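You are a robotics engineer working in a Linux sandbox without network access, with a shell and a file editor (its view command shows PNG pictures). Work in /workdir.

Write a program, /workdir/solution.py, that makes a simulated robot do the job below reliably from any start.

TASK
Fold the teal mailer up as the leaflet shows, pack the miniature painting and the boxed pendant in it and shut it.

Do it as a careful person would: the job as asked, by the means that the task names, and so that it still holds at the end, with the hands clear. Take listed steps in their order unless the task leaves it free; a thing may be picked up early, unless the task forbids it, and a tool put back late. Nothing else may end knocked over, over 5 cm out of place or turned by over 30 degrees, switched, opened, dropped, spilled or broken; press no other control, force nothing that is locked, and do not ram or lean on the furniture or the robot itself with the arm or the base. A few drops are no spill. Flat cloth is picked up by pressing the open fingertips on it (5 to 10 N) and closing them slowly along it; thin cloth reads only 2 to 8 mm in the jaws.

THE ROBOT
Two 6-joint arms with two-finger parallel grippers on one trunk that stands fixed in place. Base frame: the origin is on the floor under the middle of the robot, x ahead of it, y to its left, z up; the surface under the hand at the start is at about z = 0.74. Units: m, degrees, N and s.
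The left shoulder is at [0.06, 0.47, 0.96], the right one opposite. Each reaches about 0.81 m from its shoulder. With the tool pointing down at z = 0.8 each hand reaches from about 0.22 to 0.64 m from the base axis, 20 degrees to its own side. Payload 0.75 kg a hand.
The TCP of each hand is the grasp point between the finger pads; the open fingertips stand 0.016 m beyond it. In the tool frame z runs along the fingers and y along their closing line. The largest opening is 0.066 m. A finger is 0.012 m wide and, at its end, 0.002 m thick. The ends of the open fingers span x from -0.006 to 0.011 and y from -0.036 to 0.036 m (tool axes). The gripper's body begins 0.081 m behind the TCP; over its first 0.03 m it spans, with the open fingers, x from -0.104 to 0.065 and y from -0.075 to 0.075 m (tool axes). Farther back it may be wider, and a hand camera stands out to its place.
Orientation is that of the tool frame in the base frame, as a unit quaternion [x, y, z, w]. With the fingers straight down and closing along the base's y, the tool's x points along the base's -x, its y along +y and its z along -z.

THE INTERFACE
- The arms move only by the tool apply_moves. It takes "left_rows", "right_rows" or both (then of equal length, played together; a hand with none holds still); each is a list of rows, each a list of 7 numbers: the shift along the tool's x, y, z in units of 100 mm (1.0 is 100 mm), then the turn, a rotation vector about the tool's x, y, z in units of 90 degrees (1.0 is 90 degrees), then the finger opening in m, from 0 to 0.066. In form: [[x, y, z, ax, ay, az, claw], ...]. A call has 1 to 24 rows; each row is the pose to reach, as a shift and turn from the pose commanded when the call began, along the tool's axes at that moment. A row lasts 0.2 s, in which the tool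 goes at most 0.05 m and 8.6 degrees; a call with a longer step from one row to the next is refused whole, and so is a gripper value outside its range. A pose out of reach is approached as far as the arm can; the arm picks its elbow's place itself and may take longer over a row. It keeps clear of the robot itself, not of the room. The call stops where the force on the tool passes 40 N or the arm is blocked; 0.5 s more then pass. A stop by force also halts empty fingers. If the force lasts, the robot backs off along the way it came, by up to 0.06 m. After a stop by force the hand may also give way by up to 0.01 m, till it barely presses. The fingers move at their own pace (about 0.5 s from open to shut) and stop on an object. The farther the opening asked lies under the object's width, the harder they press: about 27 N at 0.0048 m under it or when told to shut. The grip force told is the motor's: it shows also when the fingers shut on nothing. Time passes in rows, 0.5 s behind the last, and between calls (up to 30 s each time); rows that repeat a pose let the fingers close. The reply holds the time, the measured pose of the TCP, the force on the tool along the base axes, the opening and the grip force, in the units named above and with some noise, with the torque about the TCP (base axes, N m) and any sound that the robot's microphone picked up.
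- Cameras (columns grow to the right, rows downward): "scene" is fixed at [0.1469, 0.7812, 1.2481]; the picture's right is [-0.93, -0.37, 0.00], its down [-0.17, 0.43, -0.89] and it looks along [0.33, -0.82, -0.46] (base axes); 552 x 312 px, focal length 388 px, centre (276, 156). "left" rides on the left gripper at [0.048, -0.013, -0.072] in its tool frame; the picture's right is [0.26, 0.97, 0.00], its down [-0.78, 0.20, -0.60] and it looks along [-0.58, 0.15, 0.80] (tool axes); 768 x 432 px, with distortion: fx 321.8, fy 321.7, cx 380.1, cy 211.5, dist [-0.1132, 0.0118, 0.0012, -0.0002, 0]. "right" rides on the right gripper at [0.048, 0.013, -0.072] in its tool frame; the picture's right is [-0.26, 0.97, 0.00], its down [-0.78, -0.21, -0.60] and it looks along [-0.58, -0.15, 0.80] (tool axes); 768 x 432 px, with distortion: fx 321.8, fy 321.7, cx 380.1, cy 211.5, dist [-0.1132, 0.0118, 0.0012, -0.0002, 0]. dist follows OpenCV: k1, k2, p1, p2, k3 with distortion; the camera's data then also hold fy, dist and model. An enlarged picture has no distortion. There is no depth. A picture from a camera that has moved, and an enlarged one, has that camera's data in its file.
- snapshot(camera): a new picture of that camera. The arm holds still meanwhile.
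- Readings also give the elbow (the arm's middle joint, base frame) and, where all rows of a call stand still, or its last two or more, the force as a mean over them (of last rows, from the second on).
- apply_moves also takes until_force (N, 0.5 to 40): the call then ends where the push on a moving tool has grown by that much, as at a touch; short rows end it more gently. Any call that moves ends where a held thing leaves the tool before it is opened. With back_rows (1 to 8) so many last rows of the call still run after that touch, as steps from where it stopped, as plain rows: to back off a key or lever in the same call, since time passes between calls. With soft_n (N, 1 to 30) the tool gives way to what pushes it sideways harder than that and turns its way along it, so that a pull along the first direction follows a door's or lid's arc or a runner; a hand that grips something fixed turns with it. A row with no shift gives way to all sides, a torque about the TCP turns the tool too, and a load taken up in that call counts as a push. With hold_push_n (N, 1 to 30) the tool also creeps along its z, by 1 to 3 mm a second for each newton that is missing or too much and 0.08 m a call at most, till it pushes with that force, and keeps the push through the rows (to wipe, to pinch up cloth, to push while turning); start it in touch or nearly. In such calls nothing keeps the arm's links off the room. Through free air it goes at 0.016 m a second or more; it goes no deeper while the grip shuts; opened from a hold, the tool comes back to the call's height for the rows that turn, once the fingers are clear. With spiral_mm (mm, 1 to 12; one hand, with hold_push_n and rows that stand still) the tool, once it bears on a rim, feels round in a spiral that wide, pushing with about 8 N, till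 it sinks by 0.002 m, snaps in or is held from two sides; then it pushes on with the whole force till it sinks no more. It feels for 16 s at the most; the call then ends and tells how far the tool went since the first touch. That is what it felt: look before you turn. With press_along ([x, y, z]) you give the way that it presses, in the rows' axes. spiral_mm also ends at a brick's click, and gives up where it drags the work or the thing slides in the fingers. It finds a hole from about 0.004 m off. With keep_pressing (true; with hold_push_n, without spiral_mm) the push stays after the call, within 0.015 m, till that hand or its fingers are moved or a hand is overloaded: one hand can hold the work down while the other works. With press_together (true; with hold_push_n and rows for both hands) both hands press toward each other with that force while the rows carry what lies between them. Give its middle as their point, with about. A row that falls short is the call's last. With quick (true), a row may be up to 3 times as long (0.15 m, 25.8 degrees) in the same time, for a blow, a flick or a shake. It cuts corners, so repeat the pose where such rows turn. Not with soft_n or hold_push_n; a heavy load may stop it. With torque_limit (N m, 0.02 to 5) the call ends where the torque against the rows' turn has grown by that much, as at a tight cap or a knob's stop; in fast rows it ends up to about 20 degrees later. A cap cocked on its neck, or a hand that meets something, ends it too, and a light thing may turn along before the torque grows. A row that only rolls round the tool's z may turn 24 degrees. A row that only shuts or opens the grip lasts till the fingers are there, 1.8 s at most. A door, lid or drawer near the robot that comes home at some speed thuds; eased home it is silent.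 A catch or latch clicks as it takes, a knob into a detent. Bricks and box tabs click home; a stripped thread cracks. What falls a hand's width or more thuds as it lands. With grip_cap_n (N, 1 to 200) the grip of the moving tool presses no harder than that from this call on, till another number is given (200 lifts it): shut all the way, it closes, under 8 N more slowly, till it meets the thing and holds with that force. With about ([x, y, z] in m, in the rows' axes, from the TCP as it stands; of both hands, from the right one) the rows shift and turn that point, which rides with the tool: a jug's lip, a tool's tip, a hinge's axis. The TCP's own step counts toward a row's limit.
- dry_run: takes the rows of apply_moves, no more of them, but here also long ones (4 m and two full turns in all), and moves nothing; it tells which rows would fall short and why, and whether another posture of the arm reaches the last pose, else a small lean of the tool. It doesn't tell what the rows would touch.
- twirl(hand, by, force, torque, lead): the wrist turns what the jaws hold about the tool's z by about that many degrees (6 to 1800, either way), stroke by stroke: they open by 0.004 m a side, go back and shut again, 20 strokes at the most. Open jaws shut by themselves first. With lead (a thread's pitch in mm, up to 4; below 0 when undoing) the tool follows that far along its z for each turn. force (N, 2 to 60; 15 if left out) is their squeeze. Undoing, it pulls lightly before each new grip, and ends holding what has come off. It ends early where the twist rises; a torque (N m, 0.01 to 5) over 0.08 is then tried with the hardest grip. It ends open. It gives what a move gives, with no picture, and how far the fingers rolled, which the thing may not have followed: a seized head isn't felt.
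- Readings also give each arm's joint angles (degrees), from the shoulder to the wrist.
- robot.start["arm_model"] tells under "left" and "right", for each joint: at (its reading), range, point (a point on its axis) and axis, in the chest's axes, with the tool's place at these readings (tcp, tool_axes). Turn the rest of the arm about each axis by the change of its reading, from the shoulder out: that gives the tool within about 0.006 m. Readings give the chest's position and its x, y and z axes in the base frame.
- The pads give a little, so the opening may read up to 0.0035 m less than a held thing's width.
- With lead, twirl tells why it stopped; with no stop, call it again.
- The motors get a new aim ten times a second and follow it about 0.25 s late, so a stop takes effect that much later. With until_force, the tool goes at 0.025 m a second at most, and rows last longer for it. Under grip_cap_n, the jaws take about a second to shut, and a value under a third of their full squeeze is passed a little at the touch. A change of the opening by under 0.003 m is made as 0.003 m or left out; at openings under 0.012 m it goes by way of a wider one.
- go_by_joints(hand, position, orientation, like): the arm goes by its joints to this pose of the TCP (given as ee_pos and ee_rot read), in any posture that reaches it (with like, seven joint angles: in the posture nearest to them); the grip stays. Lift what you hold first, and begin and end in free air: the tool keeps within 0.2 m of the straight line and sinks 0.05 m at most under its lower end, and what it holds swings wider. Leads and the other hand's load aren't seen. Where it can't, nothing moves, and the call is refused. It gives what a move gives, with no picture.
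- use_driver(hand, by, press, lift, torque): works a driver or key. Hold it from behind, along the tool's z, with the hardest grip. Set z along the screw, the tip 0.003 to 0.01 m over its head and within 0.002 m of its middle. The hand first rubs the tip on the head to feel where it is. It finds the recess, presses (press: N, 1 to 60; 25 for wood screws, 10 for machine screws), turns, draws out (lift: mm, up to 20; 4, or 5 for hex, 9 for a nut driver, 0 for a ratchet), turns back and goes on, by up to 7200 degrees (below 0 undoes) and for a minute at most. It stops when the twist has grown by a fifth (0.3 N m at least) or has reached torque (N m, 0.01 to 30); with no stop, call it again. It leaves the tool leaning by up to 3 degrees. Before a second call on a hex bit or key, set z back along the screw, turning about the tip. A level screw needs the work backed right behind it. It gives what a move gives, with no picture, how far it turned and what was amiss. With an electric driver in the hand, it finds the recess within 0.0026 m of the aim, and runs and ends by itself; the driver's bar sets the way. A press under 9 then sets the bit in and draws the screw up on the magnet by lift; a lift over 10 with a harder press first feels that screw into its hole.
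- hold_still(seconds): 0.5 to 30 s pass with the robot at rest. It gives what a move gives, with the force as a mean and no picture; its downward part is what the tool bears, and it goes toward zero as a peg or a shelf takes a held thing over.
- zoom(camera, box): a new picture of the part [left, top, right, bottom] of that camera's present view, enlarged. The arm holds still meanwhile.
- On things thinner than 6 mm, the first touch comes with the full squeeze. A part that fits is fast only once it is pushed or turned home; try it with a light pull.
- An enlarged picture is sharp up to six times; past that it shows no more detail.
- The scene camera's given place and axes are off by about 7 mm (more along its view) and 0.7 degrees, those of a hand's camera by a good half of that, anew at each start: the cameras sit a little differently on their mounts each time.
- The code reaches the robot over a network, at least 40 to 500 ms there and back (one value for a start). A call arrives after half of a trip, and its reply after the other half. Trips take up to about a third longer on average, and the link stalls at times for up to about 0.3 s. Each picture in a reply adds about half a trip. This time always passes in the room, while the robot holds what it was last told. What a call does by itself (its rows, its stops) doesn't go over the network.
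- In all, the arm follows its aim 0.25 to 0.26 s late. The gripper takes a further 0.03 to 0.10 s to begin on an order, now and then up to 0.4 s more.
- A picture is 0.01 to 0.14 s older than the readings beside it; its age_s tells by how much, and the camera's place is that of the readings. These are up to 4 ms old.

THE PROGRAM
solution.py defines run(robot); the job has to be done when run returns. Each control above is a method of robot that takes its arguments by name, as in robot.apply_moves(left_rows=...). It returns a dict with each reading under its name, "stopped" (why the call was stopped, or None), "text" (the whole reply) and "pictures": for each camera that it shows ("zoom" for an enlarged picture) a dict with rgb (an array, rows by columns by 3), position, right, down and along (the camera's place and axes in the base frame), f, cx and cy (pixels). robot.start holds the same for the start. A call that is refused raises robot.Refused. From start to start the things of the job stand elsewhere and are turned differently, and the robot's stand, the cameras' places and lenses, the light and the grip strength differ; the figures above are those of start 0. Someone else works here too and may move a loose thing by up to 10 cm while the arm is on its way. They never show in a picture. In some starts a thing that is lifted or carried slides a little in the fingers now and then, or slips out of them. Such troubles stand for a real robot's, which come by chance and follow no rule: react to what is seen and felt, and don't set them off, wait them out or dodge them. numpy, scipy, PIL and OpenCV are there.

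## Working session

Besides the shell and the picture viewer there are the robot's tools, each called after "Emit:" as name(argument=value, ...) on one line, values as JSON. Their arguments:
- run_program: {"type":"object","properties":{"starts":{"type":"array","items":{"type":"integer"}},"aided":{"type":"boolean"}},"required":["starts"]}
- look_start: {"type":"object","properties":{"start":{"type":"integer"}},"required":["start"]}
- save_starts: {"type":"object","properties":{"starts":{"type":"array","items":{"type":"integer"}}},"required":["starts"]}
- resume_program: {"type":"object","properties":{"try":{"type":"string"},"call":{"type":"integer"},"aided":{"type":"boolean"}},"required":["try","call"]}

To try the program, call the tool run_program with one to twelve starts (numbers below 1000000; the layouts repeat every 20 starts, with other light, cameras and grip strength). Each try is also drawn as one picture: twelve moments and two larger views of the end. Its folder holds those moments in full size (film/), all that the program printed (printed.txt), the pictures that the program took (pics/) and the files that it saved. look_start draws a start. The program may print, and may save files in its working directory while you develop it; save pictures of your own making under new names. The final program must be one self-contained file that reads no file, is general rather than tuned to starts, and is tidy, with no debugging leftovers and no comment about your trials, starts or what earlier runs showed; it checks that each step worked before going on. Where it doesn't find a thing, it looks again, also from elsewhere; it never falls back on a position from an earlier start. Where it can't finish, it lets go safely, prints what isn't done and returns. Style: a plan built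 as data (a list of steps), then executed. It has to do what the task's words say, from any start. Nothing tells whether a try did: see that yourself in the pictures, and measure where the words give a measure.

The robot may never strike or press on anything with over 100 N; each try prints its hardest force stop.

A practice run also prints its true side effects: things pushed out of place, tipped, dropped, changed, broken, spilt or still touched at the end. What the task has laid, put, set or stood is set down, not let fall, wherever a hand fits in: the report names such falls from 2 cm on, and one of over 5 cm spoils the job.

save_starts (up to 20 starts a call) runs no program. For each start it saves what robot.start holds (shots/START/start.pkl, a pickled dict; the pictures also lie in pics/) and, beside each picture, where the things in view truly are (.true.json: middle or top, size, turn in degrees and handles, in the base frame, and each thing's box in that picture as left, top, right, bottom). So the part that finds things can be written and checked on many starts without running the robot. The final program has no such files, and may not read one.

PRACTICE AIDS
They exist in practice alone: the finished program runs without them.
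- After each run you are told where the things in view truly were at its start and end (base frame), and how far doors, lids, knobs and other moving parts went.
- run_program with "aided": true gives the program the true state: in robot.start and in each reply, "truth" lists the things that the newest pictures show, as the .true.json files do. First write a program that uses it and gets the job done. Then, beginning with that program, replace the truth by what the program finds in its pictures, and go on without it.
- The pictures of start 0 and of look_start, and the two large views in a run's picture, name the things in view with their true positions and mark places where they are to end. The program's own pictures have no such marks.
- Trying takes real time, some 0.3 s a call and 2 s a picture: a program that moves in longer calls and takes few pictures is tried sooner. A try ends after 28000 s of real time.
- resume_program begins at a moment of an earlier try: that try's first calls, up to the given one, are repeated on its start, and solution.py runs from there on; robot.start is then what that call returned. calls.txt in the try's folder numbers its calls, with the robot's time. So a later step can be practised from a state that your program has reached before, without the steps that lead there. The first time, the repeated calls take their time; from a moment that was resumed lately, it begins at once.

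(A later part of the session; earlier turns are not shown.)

Emit:
run_program(starts=[1,2,3,5,8,10,11,14], aided=true)

```text
start 1: the program ran to its end; ended at 1271 s after 729 calls; force stops 1, the hardest at 40 N; side effects: none; picture: runs/050_start1/film.png
truly, at the start (base frame, m): teal mailer middle [0.361, 0.066, 0.741], turned -61.0 degrees; miniature painting middle [0.398, 0.318, 0.748], turned -85.0 degrees; teal mailer inside top [0.364, 0.068, 0.743], turned -61.0 degrees; boxed pendant middle [0.401, -0.309, 0.749], turned -57.0 degrees; teal mailer left back ear middle [0.379, 0.199, 0.741], turned to 0.0 degrees (shut 90.0, open 0.0); teal mailer left outer wall middle [0.304, 0.17, 0.741], turned to -0.0 degrees (shut 90.0, open 0.0); teal mailer left wall top middle [0.288, 0.198, 0.741], turned to -0.0 degrees (shut 90.0, open 0.0); teal mailer left lid wing middle [0.454, 0.23, 0.741], turned to 0.0 degrees (shut 90.0, open 0.0); teal mailer back wall middle [0.432, 0.105, 0.741], turned to -0.0 degrees (shut 90.0, open 0.0); teal mailer left inner wall middle [0.273, 0.226, 0.741], turned to -0.0 degrees (shut 90.0, open 0.0); teal mailer lid middle [0.501, 0.143, 0.741], turned to -0.0 degrees (shut 90.0, open 0.0); teal mailer left front ear middle [0.239, 0.122, 0.741], turned to -0.0 degrees (shut 90.0, open 0.0); teal mailer right front ear middle [0.343, -0.066, 0.741], turned to -0.0 degrees (shut 90.0, open 0.0); teal mailer front wall middle [0.29, 0.027, 0.741], turned to 0.0 degrees (shut 90.0, open 0.0); teal mailer tuck flap middle [0.568, 0.18, 0.741], turned to -0.0 degrees (shut 90.0, open 0.0); teal mailer right back ear middle [0.482, 0.01, 0.741], turned to 0.0 degrees (shut 90.0, open 0.0)
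truly, at the end (base frame, m): teal mailer middle [0.477, 0.009, 0.741], turned -88.0 degrees; miniature painting middle [0.475, 0.053, 0.751], turned -90.0 degrees; boxed pendant middle [0.471, -0.024, 0.752], turned -92.0 degrees; teal mailer left lid wing middle [0.472, 0.084, 0.813], turned to 95.0 degrees (shut 90.0, open 0.0); teal mailer left wall top middle [0.474, 0.094, 0.801], turned to 88.5 degrees (shut 90.0, open 0.0); teal mailer tuck flap middle [0.423, 0.007, 0.848], turned to 60.7 degrees (shut 90.0, open 0.0); teal mailer right lid wing middle [0.477, -0.066, 0.813], turned to 94.5 degrees (shut 90.0, open 0.0); teal mailer right wall top middle [0.479, -0.076, 0.801], turned to 90.1 degrees (shut 90.0, open 0.0); teal mailer left outer wall middle [0.474, 0.097, 0.771], turned to 89.5 degrees (shut 90.0, open 0.0); teal mailer left inner wall middle [0.474, 0.09, 0.772], turned to 90.8 degrees (shut 90.0, open 0.0); teal mailer right outer wall middle [0.48, -0.08, 0.771], turned to 89.5 degrees (shut 90.0, open 0.0); teal mailer right inner wall middle [0.479, -0.072, 0.772], turned to 89.2 degrees (shut 90.0, open 0.0); teal mailer front wall middle [0.426, 0.007, 0.771], turned to 90.6 degrees (shut 90.0, open 0.0); teal mailer lid middle [0.487, 0.009, 0.83], turned to 53.5 degrees (shut 90.0, open 0.0); teal mailer back wall middle [0.528, 0.011, 0.771], turned to 90.5 degrees (shut 90.0, open 0.0)
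truly, parts that move: teal mailer left back ear turns from 90 (shut) to 0 (open) degrees: 0 at the start, -7.2 to 162.9 on the way, 89.4 at the end; teal mailer left outer wall turns from 90 (shut) to 0 (open) degrees: -0 at the start, -0.1 to 91.5 on the way, 89.5 at the end; teal mailer left wall top turns from 90 (shut) to 0 (open) degrees: -0 at the start, -0 to 91.4 on the way, 88.5 at the end; teal mailer left lid wing turns from 90 (shut) to 0 (open) degrees: 0 at the start, 0 to 172 on the way, 95 at the end; teal mailer back wall turns from 90 (shut) to 0 (open) degrees: -0 at the start, -0 to 91.3 on the way, 90.5 at the end; teal mailer left inner wall turns from 90 (shut) to 0 (open) degrees: -0 at the start, -0.1 to 109.3 on the way, 90.8 at the end; teal mailer lid turns from 90 (shut) to 0 (open) degrees: -0 at the start, -0.1 to 86.9 on the way, 53.5 at the end; teal mailer left front ear turns from 90 (shut) to 0 (open) degrees: -0 at the start, -22.4 to 160.8 on the way, 89.4 at the end
step 30, 1271 s, real 2861 s; crease the left side: stopped in row 5 (left hand): the force on the tool passed its limit at 40 N (the readin | crease the left side x2 True | shut the lid x5 False

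start 2: the program ran to its end; ended at 1074 s after 610 calls; force stops 1, the hardest at 40 N; side effects: none; picture: runs/050_start2/film.png
truly, at the start (base frame, m): teal mailer middle [0.333, 0.111, 0.741], turned -152.0 degrees; miniature painting middle [0.349, 0.415, 0.748], turned -75.0 degrees; teal mailer inside top [0.335, 0.108, 0.743], turned -152.0 degrees; boxed pendant middle [0.291, -0.186, 0.749], turned -80.0 degrees; teal mailer right back ear middle [0.276, -0.009, 0.741], turned to 0.0 degrees (shut 90.0, open 0.0); teal mailer right lid wing middle [0.322, -0.077, 0.741], turned to 0.0 degrees (shut 90.0, open 0.0); teal mailer right outer wall middle [0.229, 0.056, 0.741], turned to -0.0 degrees (shut 90.0, open 0.0); teal mailer back wall middle [0.372, 0.04, 0.741], turned to -0.0 degrees (shut 90.0, open 0.0); teal mailer right wall top middle [0.2, 0.041, 0.741], turned to -0.0 degrees (shut 90.0, open 0.0); teal mailer right inner wall middle [0.172, 0.026, 0.741], turned to -0.0 degrees (shut 90.0, open 0.0); teal mailer lid middle [0.409, -0.03, 0.741], turned to -0.0 degrees (shut 90.0, open 0.0); teal mailer left front ear middle [0.391, 0.232, 0.741], turned to -0.0 degrees (shut 90.0, open 0.0); teal mailer right front ear middle [0.201, 0.131, 0.741], turned to -0.0 degrees (shut 90.0, open 0.0); teal mailer tuck flap middle [0.444, -0.097, 0.741], turned to -0.0 degrees (shut 90.0, open 0.0); teal mailer front wall middle [0.296, 0.183, 0.741], turned to 0.0 degrees (shut 90.0, open 0.0); teal mailer left back ear middle [0.466, 0.091, 0.741], turned to 0.0 degrees (shut 90.0, open 0.0)
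truly, at the end (base frame, m): teal mailer middle [0.281, 0.036, 0.741], turned -116.0 degrees; miniature painting middle [0.462, 0.329, 0.748], turned -91.0 degrees; boxed pendant middle [0.433, -0.258, 0.749], turned -90.0 degrees; teal mailer left wall top middle [0.336, 0.149, 0.79], turned to 40.5 degrees (shut 90.0, open 0.0); teal mailer left inner wall middle [0.325, 0.127, 0.807], turned to 61.7 degrees (shut 90.0, open 0.0); teal mailer left front ear middle [0.287, 0.128, 0.773], turned to 87.2 degrees (shut 90.0, open 0.0); teal mailer right lid wing middle [0.322, -0.094, 0.842], turned to -1.5 degrees (shut 90.0, open 0.0); teal mailer left outer wall middle [0.328, 0.132, 0.764], turned to 49.8 degrees (shut 90.0, open 0.0); teal mailer left back ear middle [0.356, 0.096, 0.776], turned to 85.9 degrees (shut 90.0, open 0.0); teal mailer front wall middle [0.23, 0.061, 0.77], turned to 79.4 degrees (shut 90.0, open 0.0); teal mailer left lid wing middle [0.407, 0.084, 0.842], turned to 0.9 degrees (shut 90.0, open 0.0); teal mailer tuck flap middle [0.391, -0.018, 0.912], turned to 0.1 degrees (shut 90.0, open 0.0); teal mailer right back ear middle [0.281, -0.059, 0.776], turned to 89.0 degrees (shut 90.0, open 0.0); teal mailer right inner wall middle [0.201, -0.129, 0.743], turned to 1.1 degrees (shut 90.0, open 0.0); teal mailer lid middle [0.365, -0.005, 0.842], turned to -0.4 degrees (shut 90.0, open 0.0); teal mailer right wall top middle [0.215, -0.1, 0.742], turned to 1.0 degrees (shut 90.0, open 0.0)
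truly, parts that move: teal mailer right back ear turns from 90 (shut) to 0 (open) degrees: 0 at the start, -3.9 to 152.8 on the way, 89 at the end; teal mailer right lid wing turns from 90 (shut) to 0 (open) degrees: 0 at the start, -1.5 to 0.3 on the way, -1.5 at the end; teal mailer right outer wall turns from 90 (shut) to 0 (open) degrees: -0 at the start, -0.1 to 0.9 on the way, 0.1 at the end; teal mailer back wall turns from 90 (shut) to 0 (open) degrees: -0 at the start, -0.1 to 91 on the way, 67.9 at the end; teal mailer right wall top turns from 90 (shut) to 0 (open) degrees: -0 at the start, -0 to 1.1 on the way, 1 at the end; teal mailer right inner wall turns from 90 (shut) to 0 (open) degrees: -0 at the start, -0.1 to 1.1 on the way, 1.1 at the end; teal mailer lid turns from 90 (shut) to 0 (open) degrees: -0 at the start, -1.2 to 13.5 on the way, -0.4 at the end; teal mailer left front ear turns from 90 (shut) to 0 (open) degrees: -0 at the start, -20.4 to 160.6 on the way, 87.2 at the end
step 20, 1074 s, real 2583 s; lay the mailer straight: stopped in row 18 (right hand): the force on the tool passed its limit at 40 N (the r | lay the mailer straight x5 True | crease the back wall x2 True | fold the back wall up: a pose was out of reach | fold the back wall up: a pose was out of reach | fold the back wall up x2 True | move the boxed pendant out of the way: a pose was out of reach | set the back wall upright x2 False

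start 3: the program ran to its end; ended at 513 s after 261 calls; force stops 0; side effects: none; picture: runs/050_start3/film.png
truly, at the start (base frame, m): teal mailer middle [0.352, 0.011, 0.741], turned -60.0 degrees; miniature painting middle [0.356, 0.311, 0.748], turned -101.0 degrees; teal mailer inside top [0.356, 0.013, 0.743], turned -60.0 degrees; boxed pendant middle [0.378, -0.273, 0.749], turned -114.0 degrees; teal mailer left back ear middle [0.369, 0.144, 0.741], turned to 0.0 degrees (shut 90.0, open 0.0); teal mailer left lid wing middle [0.444, 0.176, 0.741], turned to 0.0 degrees (shut 90.0, open 0.0); teal mailer right front ear middle [0.336, -0.121, 0.741], turned to -0.0 degrees (shut 90.0, open 0.0); teal mailer right inner wall middle [0.443, -0.148, 0.741], turned to -0.0 degrees (shut 90.0, open 0.0); teal mailer right wall top middle [0.427, -0.12, 0.741], turned to -0.0 degrees (shut 90.0, open 0.0); teal mailer left wall top middle [0.278, 0.143, 0.741], turned to -0.0 degrees (shut 90.0, open 0.0); teal mailer left outer wall middle [0.294, 0.114, 0.741], turned to -0.0 degrees (shut 90.0, open 0.0); teal mailer right outer wall middle [0.411, -0.091, 0.741], turned to -0.0 degrees (shut 90.0, open 0.0); teal mailer left inner wall middle [0.262, 0.17, 0.741], turned to -0.0 degrees (shut 90.0, open 0.0); teal mailer back wall middle [0.423, 0.051, 0.741], turned to -0.0 degrees (shut 90.0, open 0.0); teal mailer lid middle [0.492, 0.091, 0.741], turned to -0.0 degrees (shut 90.0, open 0.0); teal mailer right back ear middle [0.475, -0.043, 0.741], turned to 0.0 degrees (shut 90.0, open 0.0)
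truly, at the end (base frame, m): teal mailer middle [0.369, -0.002, 0.766], turned -88.0 degrees; miniature painting middle [0.425, 0.283, 0.748], turned -89.0 degrees; teal mailer inside top [0.373, -0.001, 0.765], turned -88.0 degrees; boxed pendant middle [0.443, -0.256, 0.749], turned -90.0 degrees; teal mailer right inner wall middle [0.376, -0.184, 0.766], turned to -0.0 degrees (shut 90.0, open 0.0); teal mailer right front ear middle [0.334, -0.11, 0.817], turned to -10.2 degrees (shut 90.0, open 0.0); teal mailer left inner wall middle [0.362, 0.181, 0.766], turned to -0.0 degrees (shut 90.0, open 0.0); teal mailer left front ear middle [0.326, 0.104, 0.817], turned to -10.2 degrees (shut 90.0, open 0.0); teal mailer right wall top middle [0.374, -0.152, 0.766], turned to 0.3 degrees (shut 90.0, open 0.0); teal mailer left wall top middle [0.363, 0.149, 0.766], turned to 0.5 degrees (shut 90.0, open 0.0); teal mailer right outer wall middle [0.373, -0.12, 0.766], turned to 0.0 degrees (shut 90.0, open 0.0); teal mailer left outer wall middle [0.364, 0.116, 0.766], turned to 0.1 degrees (shut 90.0, open 0.0); teal mailer left back ear middle [0.439, 0.108, 0.742], turned to 0.1 degrees (shut 90.0, open 0.0); teal mailer right back ear middle [0.446, -0.106, 0.742], turned to 0.1 degrees (shut 90.0, open 0.0); teal mailer front wall middle [0.334, -0.003, 0.816], turned to 85.3 degrees (shut 90.0, open 0.0); teal mailer left lid wing middle [0.52, 0.102, 0.742], turned to 0.0 degrees (shut 90.0, open 0.0)
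truly, parts that move: teal mailer left back ear turns from 90 (shut) to 0 (open) degrees: 0 at the start, 0 to 0.1 on the way, 0.1 at the end; teal mailer left lid wing turns from 90 (shut) to 0 (open) degrees: 0 at the start, 0 to 0 on the way, 0 at the end; teal mailer right front ear turns from 90 (shut) to 0 (open) degrees: -0 at the start, -24 to 0.2 on the way, -10.2 at the end; teal mailer right inner wall turns from 90 (shut) to 0 (open) degrees: -0 at the start, -0 to -0 on the way, -0 at the end; teal mailer right wall top turns from 90 (shut) to 0 (open) degrees: -0 at the start, -0 to 0.5 on the way, 0.3 at the end; teal mailer left wall top turns from 90 (shut) to 0 (open) degrees: -0 at the start, -0 to 0.7 on the way, 0.5 at the end; teal mailer left outer wall turns from 90 (shut) to 0 (open) degrees: -0 at the start, -0.1 to 0.1 on the way, 0.1 at the end; teal mailer right outer wall turns from 90 (shut) to 0 (open) degrees: -0 at the start, -0 to 0.2 on the way, 0 at the end
step 9, 510 s, real 995 s; fold the back wall up: the mailer cannot be made out | fold the back wall up: the mailer cannot be made out | fold the back wall up: the mailer cannot be made out | fold the back wall up: the mailer cannot be made out | fold the back wall up: the mailer cannot be made out | fold the back wall up: the mailer cannot be made out | fold the back wall up x1 False

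start 5: the program ran to its end; ended at 971 s after 541 calls; force stops 1, the hardest at 40 N; side effects: none; picture: runs/050_start5/film.png
truly, at the start (base frame, m): teal mailer middle [0.317, -0.062, 0.741], turned -113.0 degrees; miniature painting middle [0.298, 0.199, 0.748], turned -126.0 degrees; teal mailer inside top [0.321, -0.064, 0.743], turned -113.0 degrees; boxed pendant middle [0.282, -0.429, 0.749], turned -66.0 degrees; teal mailer right back ear middle [0.348, -0.192, 0.741], turned to 0.0 degrees (shut 90.0, open 0.0); teal mailer right lid wing middle [0.426, -0.216, 0.741], turned to 0.0 degrees (shut 90.0, open 0.0); teal mailer right inner wall middle [0.245, -0.23, 0.741], turned to -0.0 degrees (shut 90.0, open 0.0); teal mailer right wall top middle [0.257, -0.201, 0.741], turned to -0.0 degrees (shut 90.0, open 0.0); teal mailer right outer wall middle [0.27, -0.17, 0.741], turned to -0.0 degrees (shut 90.0, open 0.0); teal mailer left front ear middle [0.286, 0.068, 0.741], turned to -0.0 degrees (shut 90.0, open 0.0); teal mailer front wall middle [0.243, -0.03, 0.741], turned to 0.0 degrees (shut 90.0, open 0.0); teal mailer left outer wall middle [0.364, 0.046, 0.741], turned to -0.0 degrees (shut 90.0, open 0.0); teal mailer lid middle [0.464, -0.125, 0.741], turned to -0.0 degrees (shut 90.0, open 0.0); teal mailer back wall middle [0.392, -0.094, 0.741], turned to -0.0 degrees (shut 90.0, open 0.0); teal mailer left wall top middle [0.377, 0.077, 0.741], turned to -0.0 degrees (shut 90.0, open 0.0); teal mailer left inner wall middle [0.389, 0.106, 0.741], turned to -0.0 degrees (shut 90.0, open 0.0)
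truly, at the end (base frame, m): teal mailer middle [0.292, 0.072, 0.789], turned -119.0 degrees; miniature painting middle [0.452, 0.262, 0.748], turned -89.0 degrees; teal mailer inside top [0.295, 0.07, 0.786], turned -119.0 degrees; boxed pendant middle [0.399, -0.296, 0.749], turned -90.0 degrees; teal mailer left front ear middle [0.347, 0.14, 0.834], turned to 87.8 degrees (shut 90.0, open 0.0); teal mailer left wall top middle [0.392, 0.163, 0.808], turned to 30.2 degrees (shut 90.0, open 0.0); teal mailer left inner wall middle [0.397, 0.134, 0.816], turned to 66.3 degrees (shut 90.0, open 0.0); teal mailer left outer wall middle [0.362, 0.156, 0.798], turned to 48.3 degrees (shut 90.0, open 0.0); teal mailer front wall middle [0.294, 0.071, 0.853], turned to 77.7 degrees (shut 90.0, open 0.0); teal mailer left back ear middle [0.377, 0.124, 0.764], turned to 85.4 degrees (shut 90.0, open 0.0); teal mailer right lid wing middle [0.358, -0.078, 0.742], turned to 0.8 degrees (shut 90.0, open 0.0); teal mailer left lid wing middle [0.454, 0.095, 0.742], turned to 1.1 degrees (shut 90.0, open 0.0); teal mailer right inner wall middle [0.206, -0.09, 0.79], turned to 1.4 degrees (shut 90.0, open 0.0); teal mailer right front ear middle [0.265, -0.008, 0.834], turned to 93.4 degrees (shut 90.0, open 0.0); teal mailer right wall top middle [0.22, -0.061, 0.79], turned to 1.4 degrees (shut 90.0, open 0.0); teal mailer back wall middle [0.337, 0.047, 0.742], turned to 65.9 degrees (shut 90.0, open 0.0)
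truly, parts that move: teal mailer right back ear turns from 90 (shut) to 0 (open) degrees: 0 at the start, -1.2 to 157.9 on the way, 92.3 at the end; teal mailer right lid wing turns from 90 (shut) to 0 (open) degrees: 0 at the start, -0.5 to 10.9 on the way, 0.8 at the end; teal mailer right inner wall turns from 90 (shut) to 0 (open) degrees: -0 at the start, -0.1 to 1.4 on the way, 1.4 at the end; teal mailer right wall top turns from 90 (shut) to 0 (open) degrees: -0 at the start, -0 to 1.4 on the way, 1.4 at the end; teal mailer right outer wall turns from 90 (shut) to 0 (open) degrees: -0 at the start, -0.2 to 1.3 on the way, 1.3 at the end; teal mailer left front ear turns from 90 (shut) to 0 (open) degrees: -0 at the start, -22.1 to 157.9 on the way, 87.8 at the end; teal mailer front wall turns from 90 (shut) to 0 (open) degrees: 0 at the start, 0 to 144.4 on the way, 77.7 at the end; teal mailer left outer wall turns from 90 (shut) to 0 (open) degrees: -0 at the start, -0.1 to 91.2 on the way, 48.3 at the end
step 20, 970 s, real 2313 s; lay the mailer straight x5 True | fold the back wall up: a pose was out of reach | draw the mailer to the middle: the mailer cannot be made out | draw the mailer to the middle: the mailer cannot be made out | draw the mailer to the middle x3 True | set the back wall upright x2 False | roll the left side in: stopped in row 2 (left hand): the force on the tool passed its limit at 40 N (the readi | roll the left side in: the mailer cannot be made out

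start 8: the program ran to its end; ended at 505 s after 282 calls; force stops 0; side effects: none; picture: runs/050_start8/film.png
truly, at the start (base frame, m): teal mailer middle [0.364, 0.039, 0.741], turned -42.0 degrees; miniature painting middle [0.34, 0.313, 0.748], turned -116.0 degrees; teal mailer inside top [0.367, 0.042, 0.743], turned -42.0 degrees; boxed pendant middle [0.35, -0.303, 0.749], turned -60.0 degrees; teal mailer left back ear middle [0.337, 0.17, 0.741], turned to 0.0 degrees (shut 90.0, open 0.0); teal mailer left outer wall middle [0.276, 0.118, 0.741], turned to -0.0 degrees (shut 90.0, open 0.0); teal mailer left wall top middle [0.251, 0.14, 0.741], turned to -0.0 degrees (shut 90.0, open 0.0); teal mailer back wall middle [0.418, 0.1, 0.741], turned to -0.0 degrees (shut 90.0, open 0.0); teal mailer left inner wall middle [0.228, 0.161, 0.741], turned to -0.0 degrees (shut 90.0, open 0.0); teal mailer left lid wing middle [0.398, 0.225, 0.741], turned to 0.0 degrees (shut 90.0, open 0.0); teal mailer left front ear middle [0.231, 0.052, 0.741], turned to -0.0 degrees (shut 90.0, open 0.0); teal mailer lid middle [0.471, 0.159, 0.741], turned to -0.0 degrees (shut 90.0, open 0.0); teal mailer front wall middle [0.31, -0.021, 0.741], turned to 0.0 degrees (shut 90.0, open 0.0); teal mailer right back ear middle [0.497, 0.027, 0.741], turned to 0.0 degrees (shut 90.0, open 0.0); teal mailer tuck flap middle [0.521, 0.215, 0.741], turned to -0.0 degrees (shut 90.0, open 0.0); teal mailer right outer wall middle [0.452, -0.039, 0.741], turned to -0.0 degrees (shut 90.0, open 0.0)
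truly, at the end (base frame, m): teal mailer middle [0.365, 0.001, 0.765], turned -90.0 degrees; miniature painting middle [0.435, 0.319, 0.748], turned -89.0 degrees; teal mailer inside top [0.37, 0.001, 0.765], turned -90.0 degrees; boxed pendant middle [0.434, -0.261, 0.749], turned -90.0 degrees; teal mailer left inner wall middle [0.367, 0.184, 0.766], turned to -0.0 degrees (shut 90.0, open 0.0); teal mailer right inner wall middle [0.365, -0.182, 0.766], turned to -0.0 degrees (shut 90.0, open 0.0); teal mailer left front ear middle [0.327, 0.108, 0.816], turned to -11.5 degrees (shut 90.0, open 0.0); teal mailer right front ear middle [0.326, -0.106, 0.816], turned to -11.5 degrees (shut 90.0, open 0.0); teal mailer left wall top middle [0.366, 0.152, 0.766], turned to 0.5 degrees (shut 90.0, open 0.0); teal mailer right wall top middle [0.365, -0.15, 0.765], turned to 0.4 degrees (shut 90.0, open 0.0); teal mailer left outer wall middle [0.366, 0.119, 0.765], turned to 0.2 degrees (shut 90.0, open 0.0); teal mailer right outer wall middle [0.365, -0.117, 0.765], turned to 0.1 degrees (shut 90.0, open 0.0); teal mailer left back ear middle [0.44, 0.108, 0.742], turned to 0.1 degrees (shut 90.0, open 0.0); teal mailer right back ear middle [0.439, -0.107, 0.742], turned to 0.2 degrees (shut 90.0, open 0.0); teal mailer front wall middle [0.331, 0.001, 0.816], turned to 85.8 degrees (shut 90.0, open 0.0); teal mailer left lid wing middle [0.521, 0.099, 0.742], turned to 0.1 degrees (shut 90.0, open 0.0)
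truly, parts that move: teal mailer left back ear turns from 90 (shut) to 0 (open) degrees: 0 at the start, -0.1 to 0.1 on the way, 0.1 at the end; teal mailer left outer wall turns from 90 (shut) to 0 (open) degrees: -0 at the start, -0.1 to 0.2 on the way, 0.2 at the end; teal mailer left wall top turns from 90 (shut) to 0 (open) degrees: -0 at the start, -0 to 0.7 on the way, 0.5 at the end; teal mailer back wall turns from 90 (shut) to 0 (open) degrees: -0 at the start, -0 to 65.9 on the way, 26.6 at the end; teal mailer left inner wall turns from 90 (shut) to 0 (open) degrees: -0 at the start, -0 to -0 on the way, -0 at the end; teal mailer left lid wing turns from 90 (shut) to 0 (open) degrees: 0 at the start, 0 to 0.1 on the way, 0.1 at the end; teal mailer left front ear turns from 90 (shut) to 0 (open) degrees: -0 at the start, -26.6 to 0.1 on the way, -11.5 at the end; teal mailer lid turns from 90 (shut) to 0 (open) degrees: -0 at the start, -1.7 to 13.5 on the way, 0.8 at the end
step 9, 503 s, real 969 s; fold the back wall up: the mailer cannot be made out | fold the back wall up: the mailer cannot be made out | fold the back wall up: the mailer cannot be made out | fold the back wall up: the mailer cannot be made out | fold the back wall up: the mailer cannot be made out | fold the back wall up: the mailer cannot be made out | fold the back wall up x1 False

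start 10: the program ran to its end; ended at 470 s after 287 calls; force stops 0; side effects: none; picture: runs/050_start10/film.png
truly, at the start (base frame, m): teal mailer middle [0.296, -0.008, 0.741], turned -97.0 degrees; miniature painting middle [0.332, 0.334, 0.748], turned -101.0 degrees; teal mailer inside top [0.3, -0.009, 0.743], turned -97.0 degrees; boxed pendant middle [0.293, -0.285, 0.749], turned -85.0 degrees; teal mailer right back ear middle [0.362, -0.124, 0.741], turned to 0.0 degrees (shut 90.0, open 0.0); teal mailer right outer wall middle [0.282, -0.125, 0.741], turned to -0.0 degrees (shut 90.0, open 0.0); teal mailer right wall top middle [0.278, -0.158, 0.741], turned to -0.0 degrees (shut 90.0, open 0.0); teal mailer back wall middle [0.376, -0.018, 0.741], turned to -0.0 degrees (shut 90.0, open 0.0); teal mailer right inner wall middle [0.274, -0.19, 0.741], turned to -0.0 degrees (shut 90.0, open 0.0); teal mailer right lid wing middle [0.443, -0.125, 0.741], turned to 0.0 degrees (shut 90.0, open 0.0); teal mailer right front ear middle [0.204, -0.105, 0.741], turned to -0.0 degrees (shut 90.0, open 0.0); teal mailer lid middle [0.455, -0.027, 0.741], turned to -0.0 degrees (shut 90.0, open 0.0); teal mailer front wall middle [0.215, 0.001, 0.741], turned to 0.0 degrees (shut 90.0, open 0.0); teal mailer left front ear middle [0.229, 0.108, 0.741], turned to -0.0 degrees (shut 90.0, open 0.0); teal mailer left outer wall middle [0.31, 0.109, 0.741], turned to -0.0 degrees (shut 90.0, open 0.0); teal mailer left wall top middle [0.314, 0.142, 0.741], turned to -0.0 degrees (shut 90.0, open 0.0)
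truly, at the end (base frame, m): teal mailer middle [0.346, 0.033, 0.766], turned -69.0 degrees; miniature painting middle [0.414, 0.279, 0.748], turned -90.0 degrees; teal mailer inside top [0.35, 0.034, 0.765], turned -69.0 degrees; boxed pendant middle [0.424, -0.261, 0.749], turned -91.0 degrees; teal mailer left inner wall middle [0.28, 0.203, 0.766], turned to -0.0 degrees (shut 90.0, open 0.0); teal mailer left front ear middle [0.271, 0.119, 0.817], turned to -9.0 degrees (shut 90.0, open 0.0); teal mailer left wall top middle [0.291, 0.173, 0.766], turned to -0.0 degrees (shut 90.0, open 0.0); teal mailer right front ear middle [0.348, -0.081, 0.817], turned to -9.0 degrees (shut 90.0, open 0.0); teal mailer right inner wall middle [0.412, -0.138, 0.766], turned to -0.0 degrees (shut 90.0, open 0.0); teal mailer left outer wall middle [0.303, 0.143, 0.766], turned to 0.1 degrees (shut 90.0, open 0.0); teal mailer left back ear middle [0.376, 0.159, 0.742], turned to 0.1 degrees (shut 90.0, open 0.0); teal mailer right wall top middle [0.4, -0.108, 0.766], turned to 0.7 degrees (shut 90.0, open 0.0); teal mailer left lid wing middle [0.455, 0.18, 0.742], turned to 1.4 degrees (shut 90.0, open 0.0); teal mailer right outer wall middle [0.388, -0.077, 0.766], turned to 0.1 degrees (shut 90.0, open 0.0); teal mailer front wall middle [0.313, 0.02, 0.816], turned to 84.8 degrees (shut 90.0, open 0.0); teal mailer back wall middle [0.416, 0.06, 0.742], turned to 26.9 degrees (shut 90.0, open 0.0)
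truly, parts that move: teal mailer right back ear turns from 90 (shut) to 0 (open) degrees: 0 at the start, 0 to 0.2 on the way, 0.2 at the end; teal mailer right outer wall turns from 90 (shut) to 0 (open) degrees: -0 at the start, -0.1 to 0.1 on the way, 0.1 at the end; teal mailer right wall top turns from 90 (shut) to 0 (open) degrees: -0 at the start, -0 to 1.2 on the way, 0.7 at the end; teal mailer back wall turns from 90 (shut) to 0 (open) degrees: -0 at the start, -0 to 66.6 on the way, 26.9 at the end; teal mailer right inner wall turns from 90 (shut) to 0 (open) degrees: -0 at the start, -0 to -0 on the way, -0 at the end; teal mailer right lid wing turns from 90 (shut) to 0 (open) degrees: 0 at the start, 0 to 0.1 on the way, 0.1 at the end; teal mailer right front ear turns from 90 (shut) to 0 (open) degrees: -0 at the start, -22.2 to 0.1 on the way, -9 at the end; teal mailer lid turns from 90 (shut) to 0 (open) degrees: -0 at the start, -1.3 to 13.3 on the way, 0.8 at the end
step 9, 470 s, real 1049 s; crease the back wall x2 True | fold the back wall up: the mailer cannot be made out | fold the back wall up: the mailer cannot be made out | fold the back wall up: the mailer cannot be made out | fold the back wall up: the mailer cannot be made out | fold the back wall up: the mailer cannot be made out | fold the back wall up: the mailer cannot be made out | fold the back wall up x1 False

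start 11: the program ran to its end; ended at 1340 s after 577 calls; force stops 1, the hardest at 40 N; side effects: none; picture: runs/050_start11/film.png
truly, at the start (base frame, m): teal mailer middle [0.343, 0.042, 0.741], turned -62.0 degrees; miniature painting middle [0.379, 0.271, 0.748], turned -76.0 degrees; teal mailer inside top [0.347, 0.044, 0.743], turned -62.0 degrees; boxed pendant middle [0.388, -0.368, 0.749], turned -126.0 degrees; teal mailer right front ear middle [0.323, -0.09, 0.741], turned to -0.0 degrees (shut 90.0, open 0.0); teal mailer right outer wall middle [0.398, -0.062, 0.741], turned to -0.0 degrees (shut 90.0, open 0.0); teal mailer right wall top middle [0.414, -0.091, 0.741], turned to -0.0 degrees (shut 90.0, open 0.0); teal mailer right inner wall middle [0.429, -0.119, 0.741], turned to -0.0 degrees (shut 90.0, open 0.0); teal mailer left back ear middle [0.363, 0.174, 0.741], turned to 0.0 degrees (shut 90.0, open 0.0); teal mailer front wall middle [0.272, 0.004, 0.741], turned to 0.0 degrees (shut 90.0, open 0.0); teal mailer left lid wing middle [0.439, 0.204, 0.741], turned to 0.0 degrees (shut 90.0, open 0.0); teal mailer left outer wall middle [0.288, 0.146, 0.741], turned to -0.0 degrees (shut 90.0, open 0.0); teal mailer left wall top middle [0.273, 0.176, 0.741], turned to -0.0 degrees (shut 90.0, open 0.0); teal mailer left inner wall middle [0.258, 0.204, 0.741], turned to -0.0 degrees (shut 90.0, open 0.0); teal mailer right back ear middle [0.464, -0.016, 0.741], turned to 0.0 degrees (shut 90.0, open 0.0); teal mailer back wall middle [0.415, 0.08, 0.741], turned to -0.0 degrees (shut 90.0, open 0.0)
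truly, at the end (base frame, m): teal mailer middle [0.372, -0.01, 0.741], turned -88.0 degrees; miniature painting middle [0.412, 0.301, 0.748], turned -90.0 degrees; teal mailer inside top [0.376, -0.01, 0.743], turned -88.0 degrees; boxed pendant middle [0.463, -0.258, 0.749], turned -90.0 degrees; teal mailer right lid wing middle [0.429, -0.106, 0.851], turned to -0.0 degrees (shut 90.0, open 0.0); teal mailer left lid wing middle [0.421, 0.09, 0.851], turned to 0.8 degrees (shut 90.0, open 0.0); teal mailer right inner wall middle [0.378, -0.191, 0.752], turned to 19.1 degrees (shut 90.0, open 0.0); teal mailer left wall top middle [0.368, 0.075, 0.8], turned to 90.9 degrees (shut 90.0, open 0.0); teal mailer right front ear middle [0.345, -0.095, 0.77], turned to 93.2 degrees (shut 90.0, open 0.0); teal mailer right wall top middle [0.377, -0.161, 0.742], turned to 1.1 degrees (shut 90.0, open 0.0); teal mailer left outer wall middle [0.368, 0.079, 0.771], turned to 89.5 degrees (shut 90.0, open 0.0); teal mailer right outer wall middle [0.376, -0.128, 0.742], turned to 0.4 degrees (shut 90.0, open 0.0); teal mailer left inner wall middle [0.368, 0.071, 0.772], turned to 88.4 degrees (shut 90.0, open 0.0); teal mailer right back ear middle [0.404, -0.093, 0.77], turned to 91.8 degrees (shut 90.0, open 0.0); teal mailer left back ear middle [0.398, 0.076, 0.77], turned to 89.4 degrees (shut 90.0, open 0.0); teal mailer tuck flap middle [0.426, -0.008, 0.926], turned to 0.0 degrees (shut 90.0, open 0.0)
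truly, parts that move: teal mailer right front ear turns from 90 (shut) to 0 (open) degrees: -0 at the start, -13.6 to 158.7 on the way, 93.2 at the end; teal mailer right outer wall turns from 90 (shut) to 0 (open) degrees: -0 at the start, -0.1 to 14.7 on the way, 0.4 at the end; teal mailer right wall top turns from 90 (shut) to 0 (open) degrees: -0 at the start, -0 to 14.6 on the way, 1.1 at the end; teal mailer right inner wall turns from 90 (shut) to 0 (open) degrees: -0 at the start, -0.2 to 42.8 on the way, 19.1 at the end; teal mailer left back ear turns from 90 (shut) to 0 (open) degrees: 0 at the start, -1.1 to 163.5 on the way, 89.4 at the end; teal mailer front wall turns from 90 (shut) to 0 (open) degrees: 0 at the start, 0 to 141.4 on the way, 88.9 at the end; teal mailer left lid wing turns from 90 (shut) to 0 (open) degrees: 0 at the start, 0 to 13 on the way, 0.8 at the end; teal mailer left outer wall turns from 90 (shut) to 0 (open) degrees: -0 at the start, -0.1 to 91.7 on the way, 89.5 at the end
step 23, 1339 s, real 2834 s; move the boxed pendant out of the way: a pose was out of reach | crease the left side: stopped in row 8 (left hand): the force on the tool passed its limit at 40 N (the readin | crease the left side x2 True | crease the right side x5 False

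start 14: the program ran to its end; ended at 1538 s after 750 calls; force stops 1, the hardest at 40 N; side effects: none; picture: runs/050_start14/film.png
truly, at the start (base frame, m): teal mailer middle [0.388, 0.093, 0.741], turned -28.0 degrees; miniature painting middle [0.324, 0.375, 0.748], turned -91.0 degrees; teal mailer inside top [0.39, 0.097, 0.743], turned -28.0 degrees; boxed pendant middle [0.356, -0.238, 0.749], turned -117.0 degrees; teal mailer left lid wing middle [0.377, 0.281, 0.741], turned to 0.0 degrees (shut 90.0, open 0.0); teal mailer left back ear middle [0.331, 0.214, 0.741], turned to 0.0 degrees (shut 90.0, open 0.0); teal mailer lid middle [0.464, 0.234, 0.741], turned to -0.0 degrees (shut 90.0, open 0.0); teal mailer back wall middle [0.426, 0.165, 0.741], turned to -0.0 degrees (shut 90.0, open 0.0); teal mailer left outer wall middle [0.284, 0.149, 0.741], turned to -0.0 degrees (shut 90.0, open 0.0); teal mailer left wall top middle [0.255, 0.164, 0.741], turned to -0.0 degrees (shut 90.0, open 0.0); teal mailer tuck flap middle [0.499, 0.301, 0.741], turned to -0.0 degrees (shut 90.0, open 0.0); teal mailer left inner wall middle [0.227, 0.179, 0.741], turned to -0.0 degrees (shut 90.0, open 0.0); teal mailer right lid wing middle [0.55, 0.188, 0.741], turned to 0.0 degrees (shut 90.0, open 0.0); teal mailer front wall middle [0.35, 0.022, 0.741], turned to 0.0 degrees (shut 90.0, open 0.0); teal mailer left front ear middle [0.256, 0.074, 0.741], turned to -0.0 degrees (shut 90.0, open 0.0); teal mailer right back ear middle [0.52, 0.112, 0.741], turned to 0.0 degrees (shut 90.0, open 0.0)
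truly, at the end (base frame, m): teal mailer middle [0.363, -0.001, 0.741], turned -89.0 degrees; miniature painting middle [0.364, 0.043, 0.751], turned -88.0 degrees; boxed pendant middle [0.359, -0.03, 0.752], turned -90.0 degrees; teal mailer right lid wing middle [0.361, -0.076, 0.812], turned to 95.1 degrees (shut 90.0, open 0.0); teal mailer right wall top middle [0.365, -0.086, 0.801], turned to 90.3 degrees (shut 90.0, open 0.0); teal mailer left lid wing middle [0.359, 0.074, 0.812], turned to 95.1 degrees (shut 90.0, open 0.0); teal mailer left wall top middle [0.362, 0.085, 0.801], turned to 90.0 degrees (shut 90.0, open 0.0); teal mailer right outer wall middle [0.365, -0.089, 0.771], turned to 89.5 degrees (shut 90.0, open 0.0); teal mailer right inner wall middle [0.365, -0.082, 0.772], turned to 89.0 degrees (shut 90.0, open 0.0); teal mailer left outer wall middle [0.362, 0.088, 0.771], turned to 89.5 degrees (shut 90.0, open 0.0); teal mailer left inner wall middle [0.362, 0.081, 0.772], turned to 89.3 degrees (shut 90.0, open 0.0); teal mailer tuck flap middle [0.307, -0.002, 0.852], turned to 49.3 degrees (shut 90.0, open 0.0); teal mailer lid middle [0.373, -0.001, 0.83], turned to 53.2 degrees (shut 90.0, open 0.0); teal mailer front wall middle [0.312, -0.002, 0.771], turned to 90.8 degrees (shut 90.0, open 0.0); teal mailer back wall middle [0.414, 0.0, 0.771], turned to 91.2 degrees (shut 90.0, open 0.0)
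truly, parts that move: teal mailer left lid wing turns from 90 (shut) to 0 (open) degrees: 0 at the start, 0 to 172 on the way, 95.1 at the end; teal mailer left back ear turns from 90 (shut) to 0 (open) degrees: 0 at the start, -9.2 to 159.5 on the way, 89.4 at the end; teal mailer lid turns from 90 (shut) to 0 (open) degrees: -0 at the start, -1.7 to 86.8 on the way, 53.2 at the end; teal mailer back wall turns from 90 (shut) to 0 (open) degrees: -0 at the start, -0 to 91.3 on the way, 91.2 at the end; teal mailer left outer wall turns from 90 (shut) to 0 (open) degrees: -0 at the start, -0.1 to 91.1 on the way, 89.5 at the end; teal mailer left wall top turns from 90 (shut) to 0 (open) degrees: -0 at the start, -0 to 91.4 on the way, 90 at the end; teal mailer tuck flap turns from 90 (shut) to 0 (open) degrees: -0 at the start, -0 to 110.1 on the way, 49.3 at the end; teal mailer left inner wall turns from 90 (shut) to 0 (open) degrees: -0 at the start, -0 to 109.5 on the way, 89.3 at the end
step 30, 1536 s, real 3583 s; crease the left side: stopped in row 8 (left hand): the force on the tool passed its limit at 40 N (the readin | crease the left side x5 True | pack the miniature painting: the miniature painting is not under the hand | pack the miniature painting x2 True
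```

```bash
cd /workdir
awk '/ACT fold the back wall up/{c++} c==1' runs/050_start8/log.txt | cut -c1-190 | head -28; echo; grep -B22 "ACT fold the back wall up" runs/050_start8/log.txt | cut -c1-190 | head -24
```

```text
 214   420 ACT fold the back wall up
 215   424   mv  l [120. -10. 120.] e[ 0.2  0.9 -0.2] g0 [365 1 -90 TILT 27] 
 216   428   mv  l [197. -42. 170.] e[-0.7 -0.4 -3.2] g66 [365 1 -90 TILT 27] 
 219   428 LOOK False ['17/285', '8/308', '3/295'] [360.5   2.3 -90.3]  off [-4.5  1.3 -0.3] lfe -0/-12!! rfe 0/-12!!
 220   432   mv  l [207. -82. 120.] e[-2.2 -2.   1.9] g66 r [213. -79. 120.] e[ 0.   0.7 -0.8] g66 [365 1 -90 TILT 27] 
 223   432 LOOK False ['38/268', '11/295', '16/285'] [360.5   2.3 -90.3]  off [-4.5  1.3 -0.3] lfe -0/-12!! rfe 0/-12!!
 224   438   mv  l [238.  18. 200.] e[ 1.7 -0.6 -2. ] g66 r [242.  21. 200.] e[-0.2  0.9 -0.6] g66 [365 1 -90 TILT 27] 
 227   438 LOOK False ['38/307', '25/248', '22/240'] [360.5   2.3 -90.3]  off [-4.5  1.3 -0.3] lfe -0/-12!! rfe 0/-12!!
 227   438 TROUBLE fold the back wall up: the mailer cannot be made out
 230   438 LOOK False ['37/389', '24/250', '22/240'] [360.5   2.3 -90.3]  off [-4.5  1.3 -0.3] lfe -0/-12!! rfe 0/-12!!
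 231   445   mv  l [207. -82. 120.] e[0.2 2.5 0.1] g66 r [213. -79. 120.] e[1.2 0.3 1.1] g66 [365 1 -90 TILT 27] 
 234   445 LOOK False ['38/270', '11/304', '16/281'] [360.5   2.3 -90.3]  off [-4.5  1.3 -0.3] lfe -0/-12!! rfe 0/-12!!
 235   451   mv  l [238.  18. 200.] e[ 0.4 -0.6 -0.9] g66 r [242.  21. 200.] e[ 0.7 -1.2 -3.2] g66 [365 1 -90 TILT 27] 
 238   451 LOOK False ['38/299', '24/247', '23/242'] [360.5   2.3 -90.3]  off [-4.5  1.3 -0.3] lfe -0/-12!! rfe 0/-12!!
 238   451 TROUBLE fold the back wall up: the mailer cannot be made out
 241   451 LOOK False ['37/384', '26/251', '23/243'] [360.5   2.3 -90.3]  off [-4.5  1.3 -0.3] lfe -0/-12!! rfe 0/-12!!
 242   458   mv  l [207. -82. 120.] e[ 1.8  0.8 -0.1] g66 r [213. -79. 120.] e[-0.2  2.2  0.8] g66 [365 1 -90 TILT 27] 
 245   458 LOOK False ['38/269', '10/302', '14/283'] [360.5   2.3 -90.3]  off [-4.5  1.3 -0.3] lfe -0/-12!! rfe 0/-12!!
 246   464   mv  l [238.  18. 200.] e[ 0.2  0.6 -2.1] g66 r [242.  21. 200.] e[ 0.6  1.  -0.2] g66 [365 1 -90 TILT 27] 
 249   464 LOOK False ['38/304', '26/250', '21/240'] [360.5   2.3 -90.3]  off [-4.5  1.3 -0.3] lfe -0/-12!! rfe 0/-12!!
 249   464 TROUBLE fold the back wall up: the mailer cannot be made out
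 252   464 LOOK False ['37/387', '25/250', '21/239'] [360.5   2.3 -90.3]  off [-4.5  1.3 -0.3] lfe -0/-12!! rfe 0/-12!!
 253   472   mv  l [207. -82. 120.] e[-1.2 -0.8  1.4] g66 r [213. -79. 120.] e[0.3 1.9 0.7] g66 [365 1 -90 TILT 27] 
 256   472 LOOK False ['38/272', '12/298', '16/283'] [360.5   2.3 -90.3]  off [-4.5  1.3 -0.3] lfe -0/-12!! rfe 0/-12!!
 257   477   mv  l [238.  18. 200.] e[ 1.6  0.  -0.9] g66 r [242.  21. 200.] e[ 0.2 -2.3 -1.2] g66 [365 1 -90 TILT 27] 
 260   477 LOOK False ['38/305', '24/247', '25/242'] [360.5   2.3 -90.3]  off [-4.5  1.3 -0.3] lfe -0/-12!! rfe 0/-12!!
 260   477 TROUBLE fold the back wall up: the mailer cannot be made out
 263   477 LOOK False ['36/392', '26/245', '23/241'] [360.5   2.3 -90.3]  off [-4.5  1.3 -0.3] lfe -0/-12!! rfe 0/-12!!

 191   368   mv  r [130. 205.  70.] e[1.7 1.4 3.1] g66 [360 0 -90] 
 193   378   mv  r [202. -44. 170.] e[-0.2  2.6 -1.3] g66 [360 0 -90] 
 195   378 LOOK True ['233/273', '226/261'] [360.4   1.9 -90.2] bw=6 off [ 0.4  1.9 -0.2] lfe -0/-12!! rfe 0/-12!!
 195   378 STEP 7 crease the back wall True x1 [360 0 -90] bw=6 fw=86 lfe=-12 l=-2 rfe=-12
 195   378 ACT lift the back wall
 197   389   mv  r [170. 120. 110.] e[ 1.2 -1.9 -0.4] g66 [360 0 -90] 
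 198   390   mv  r [ 99. 203.  40.] e[-3.8 -1.8 -0.3] g66 [360 0 -90] 
 199   392   mv  r [ 99. 203.   6.] e[-2.4 -1.1  1. ] g66 [360 0 -90] 
 200   393   mv  r [ 99. 203.  -1.] e[-0.6 -0.6  1.7] g65 f[ 0.  0. -3.] [360 0 -90] bw=3
 201   395   mv  r [ 97. 197.  -1.] e[-0.5 -1.2  1.9] g66 f[-1. -4. -4.] [360 0 -90] 
 202   396   mv  r [ 97. 192.  25.] e[-0.3 -0.5  1.8] g66 f[-2. -5.  0.] [360 0 -90] bw=12 l=2 rlw=2
 203   398   mv  r [ 97. 184.  49.] e[-0.1  0.8  0.8] g66 f[-2. -5.  0.] [360 0 -90] bw=18 l=7
 204   400   mv  r [ 97. 171.  71.] e[-0.3  2.2  0.3] g66 f[-1. -4.  0.] [360 0 -90] bw=25 l=11
 205   401   mv  r [ 97. 155.  91.] e[0.2 2.3 2.4] g66 f[-1. -3.  0.] [360 0 -90] bw=36
 206   403   mv  r [ 97. 136. 106.] e[1.6 1.6 3.2] g66 f[-1. -2.  0.] [360 0 -90] bw=46
 207   404   mv  r [ 97. 114. 117.] e[2.6 2.  2.8] g66 f[-0. -2.  0.] [360 0 -90] bw=56
 208   406   mv  r [ 97.  91. 126.] e[2.6 3.7 2.1] g66 f[-0. -1.  0.] [360 0 -90] bw=66
 209   408   mv  r [ 97. 178.  58.] e[ 5.5  2.6 -0.7] g66 [360 0 -90] bw=27
 210   410   mv  r [157. 178.  88.] e[3.7 2.5 0.2] g66 [360 0 -90] 
 212   420   mv  r [202. -40. 170.] e[ 1.   2.  -2.6] g66 [360 0 -90] 
 214   420 LOOK True ['248/289', '209/240'] [360.5   2.3 -90.3] bw=28 off [ 0.5  2.3 -0.3] lfe -0/-12!! rfe 0/-12!!
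 214   420 STEP 8 lift the back wall True x1 [360 0 -90] bw=27 fw=86 lfe=-12 rfe=-12
 214   420 ACT fold the back wall up
```

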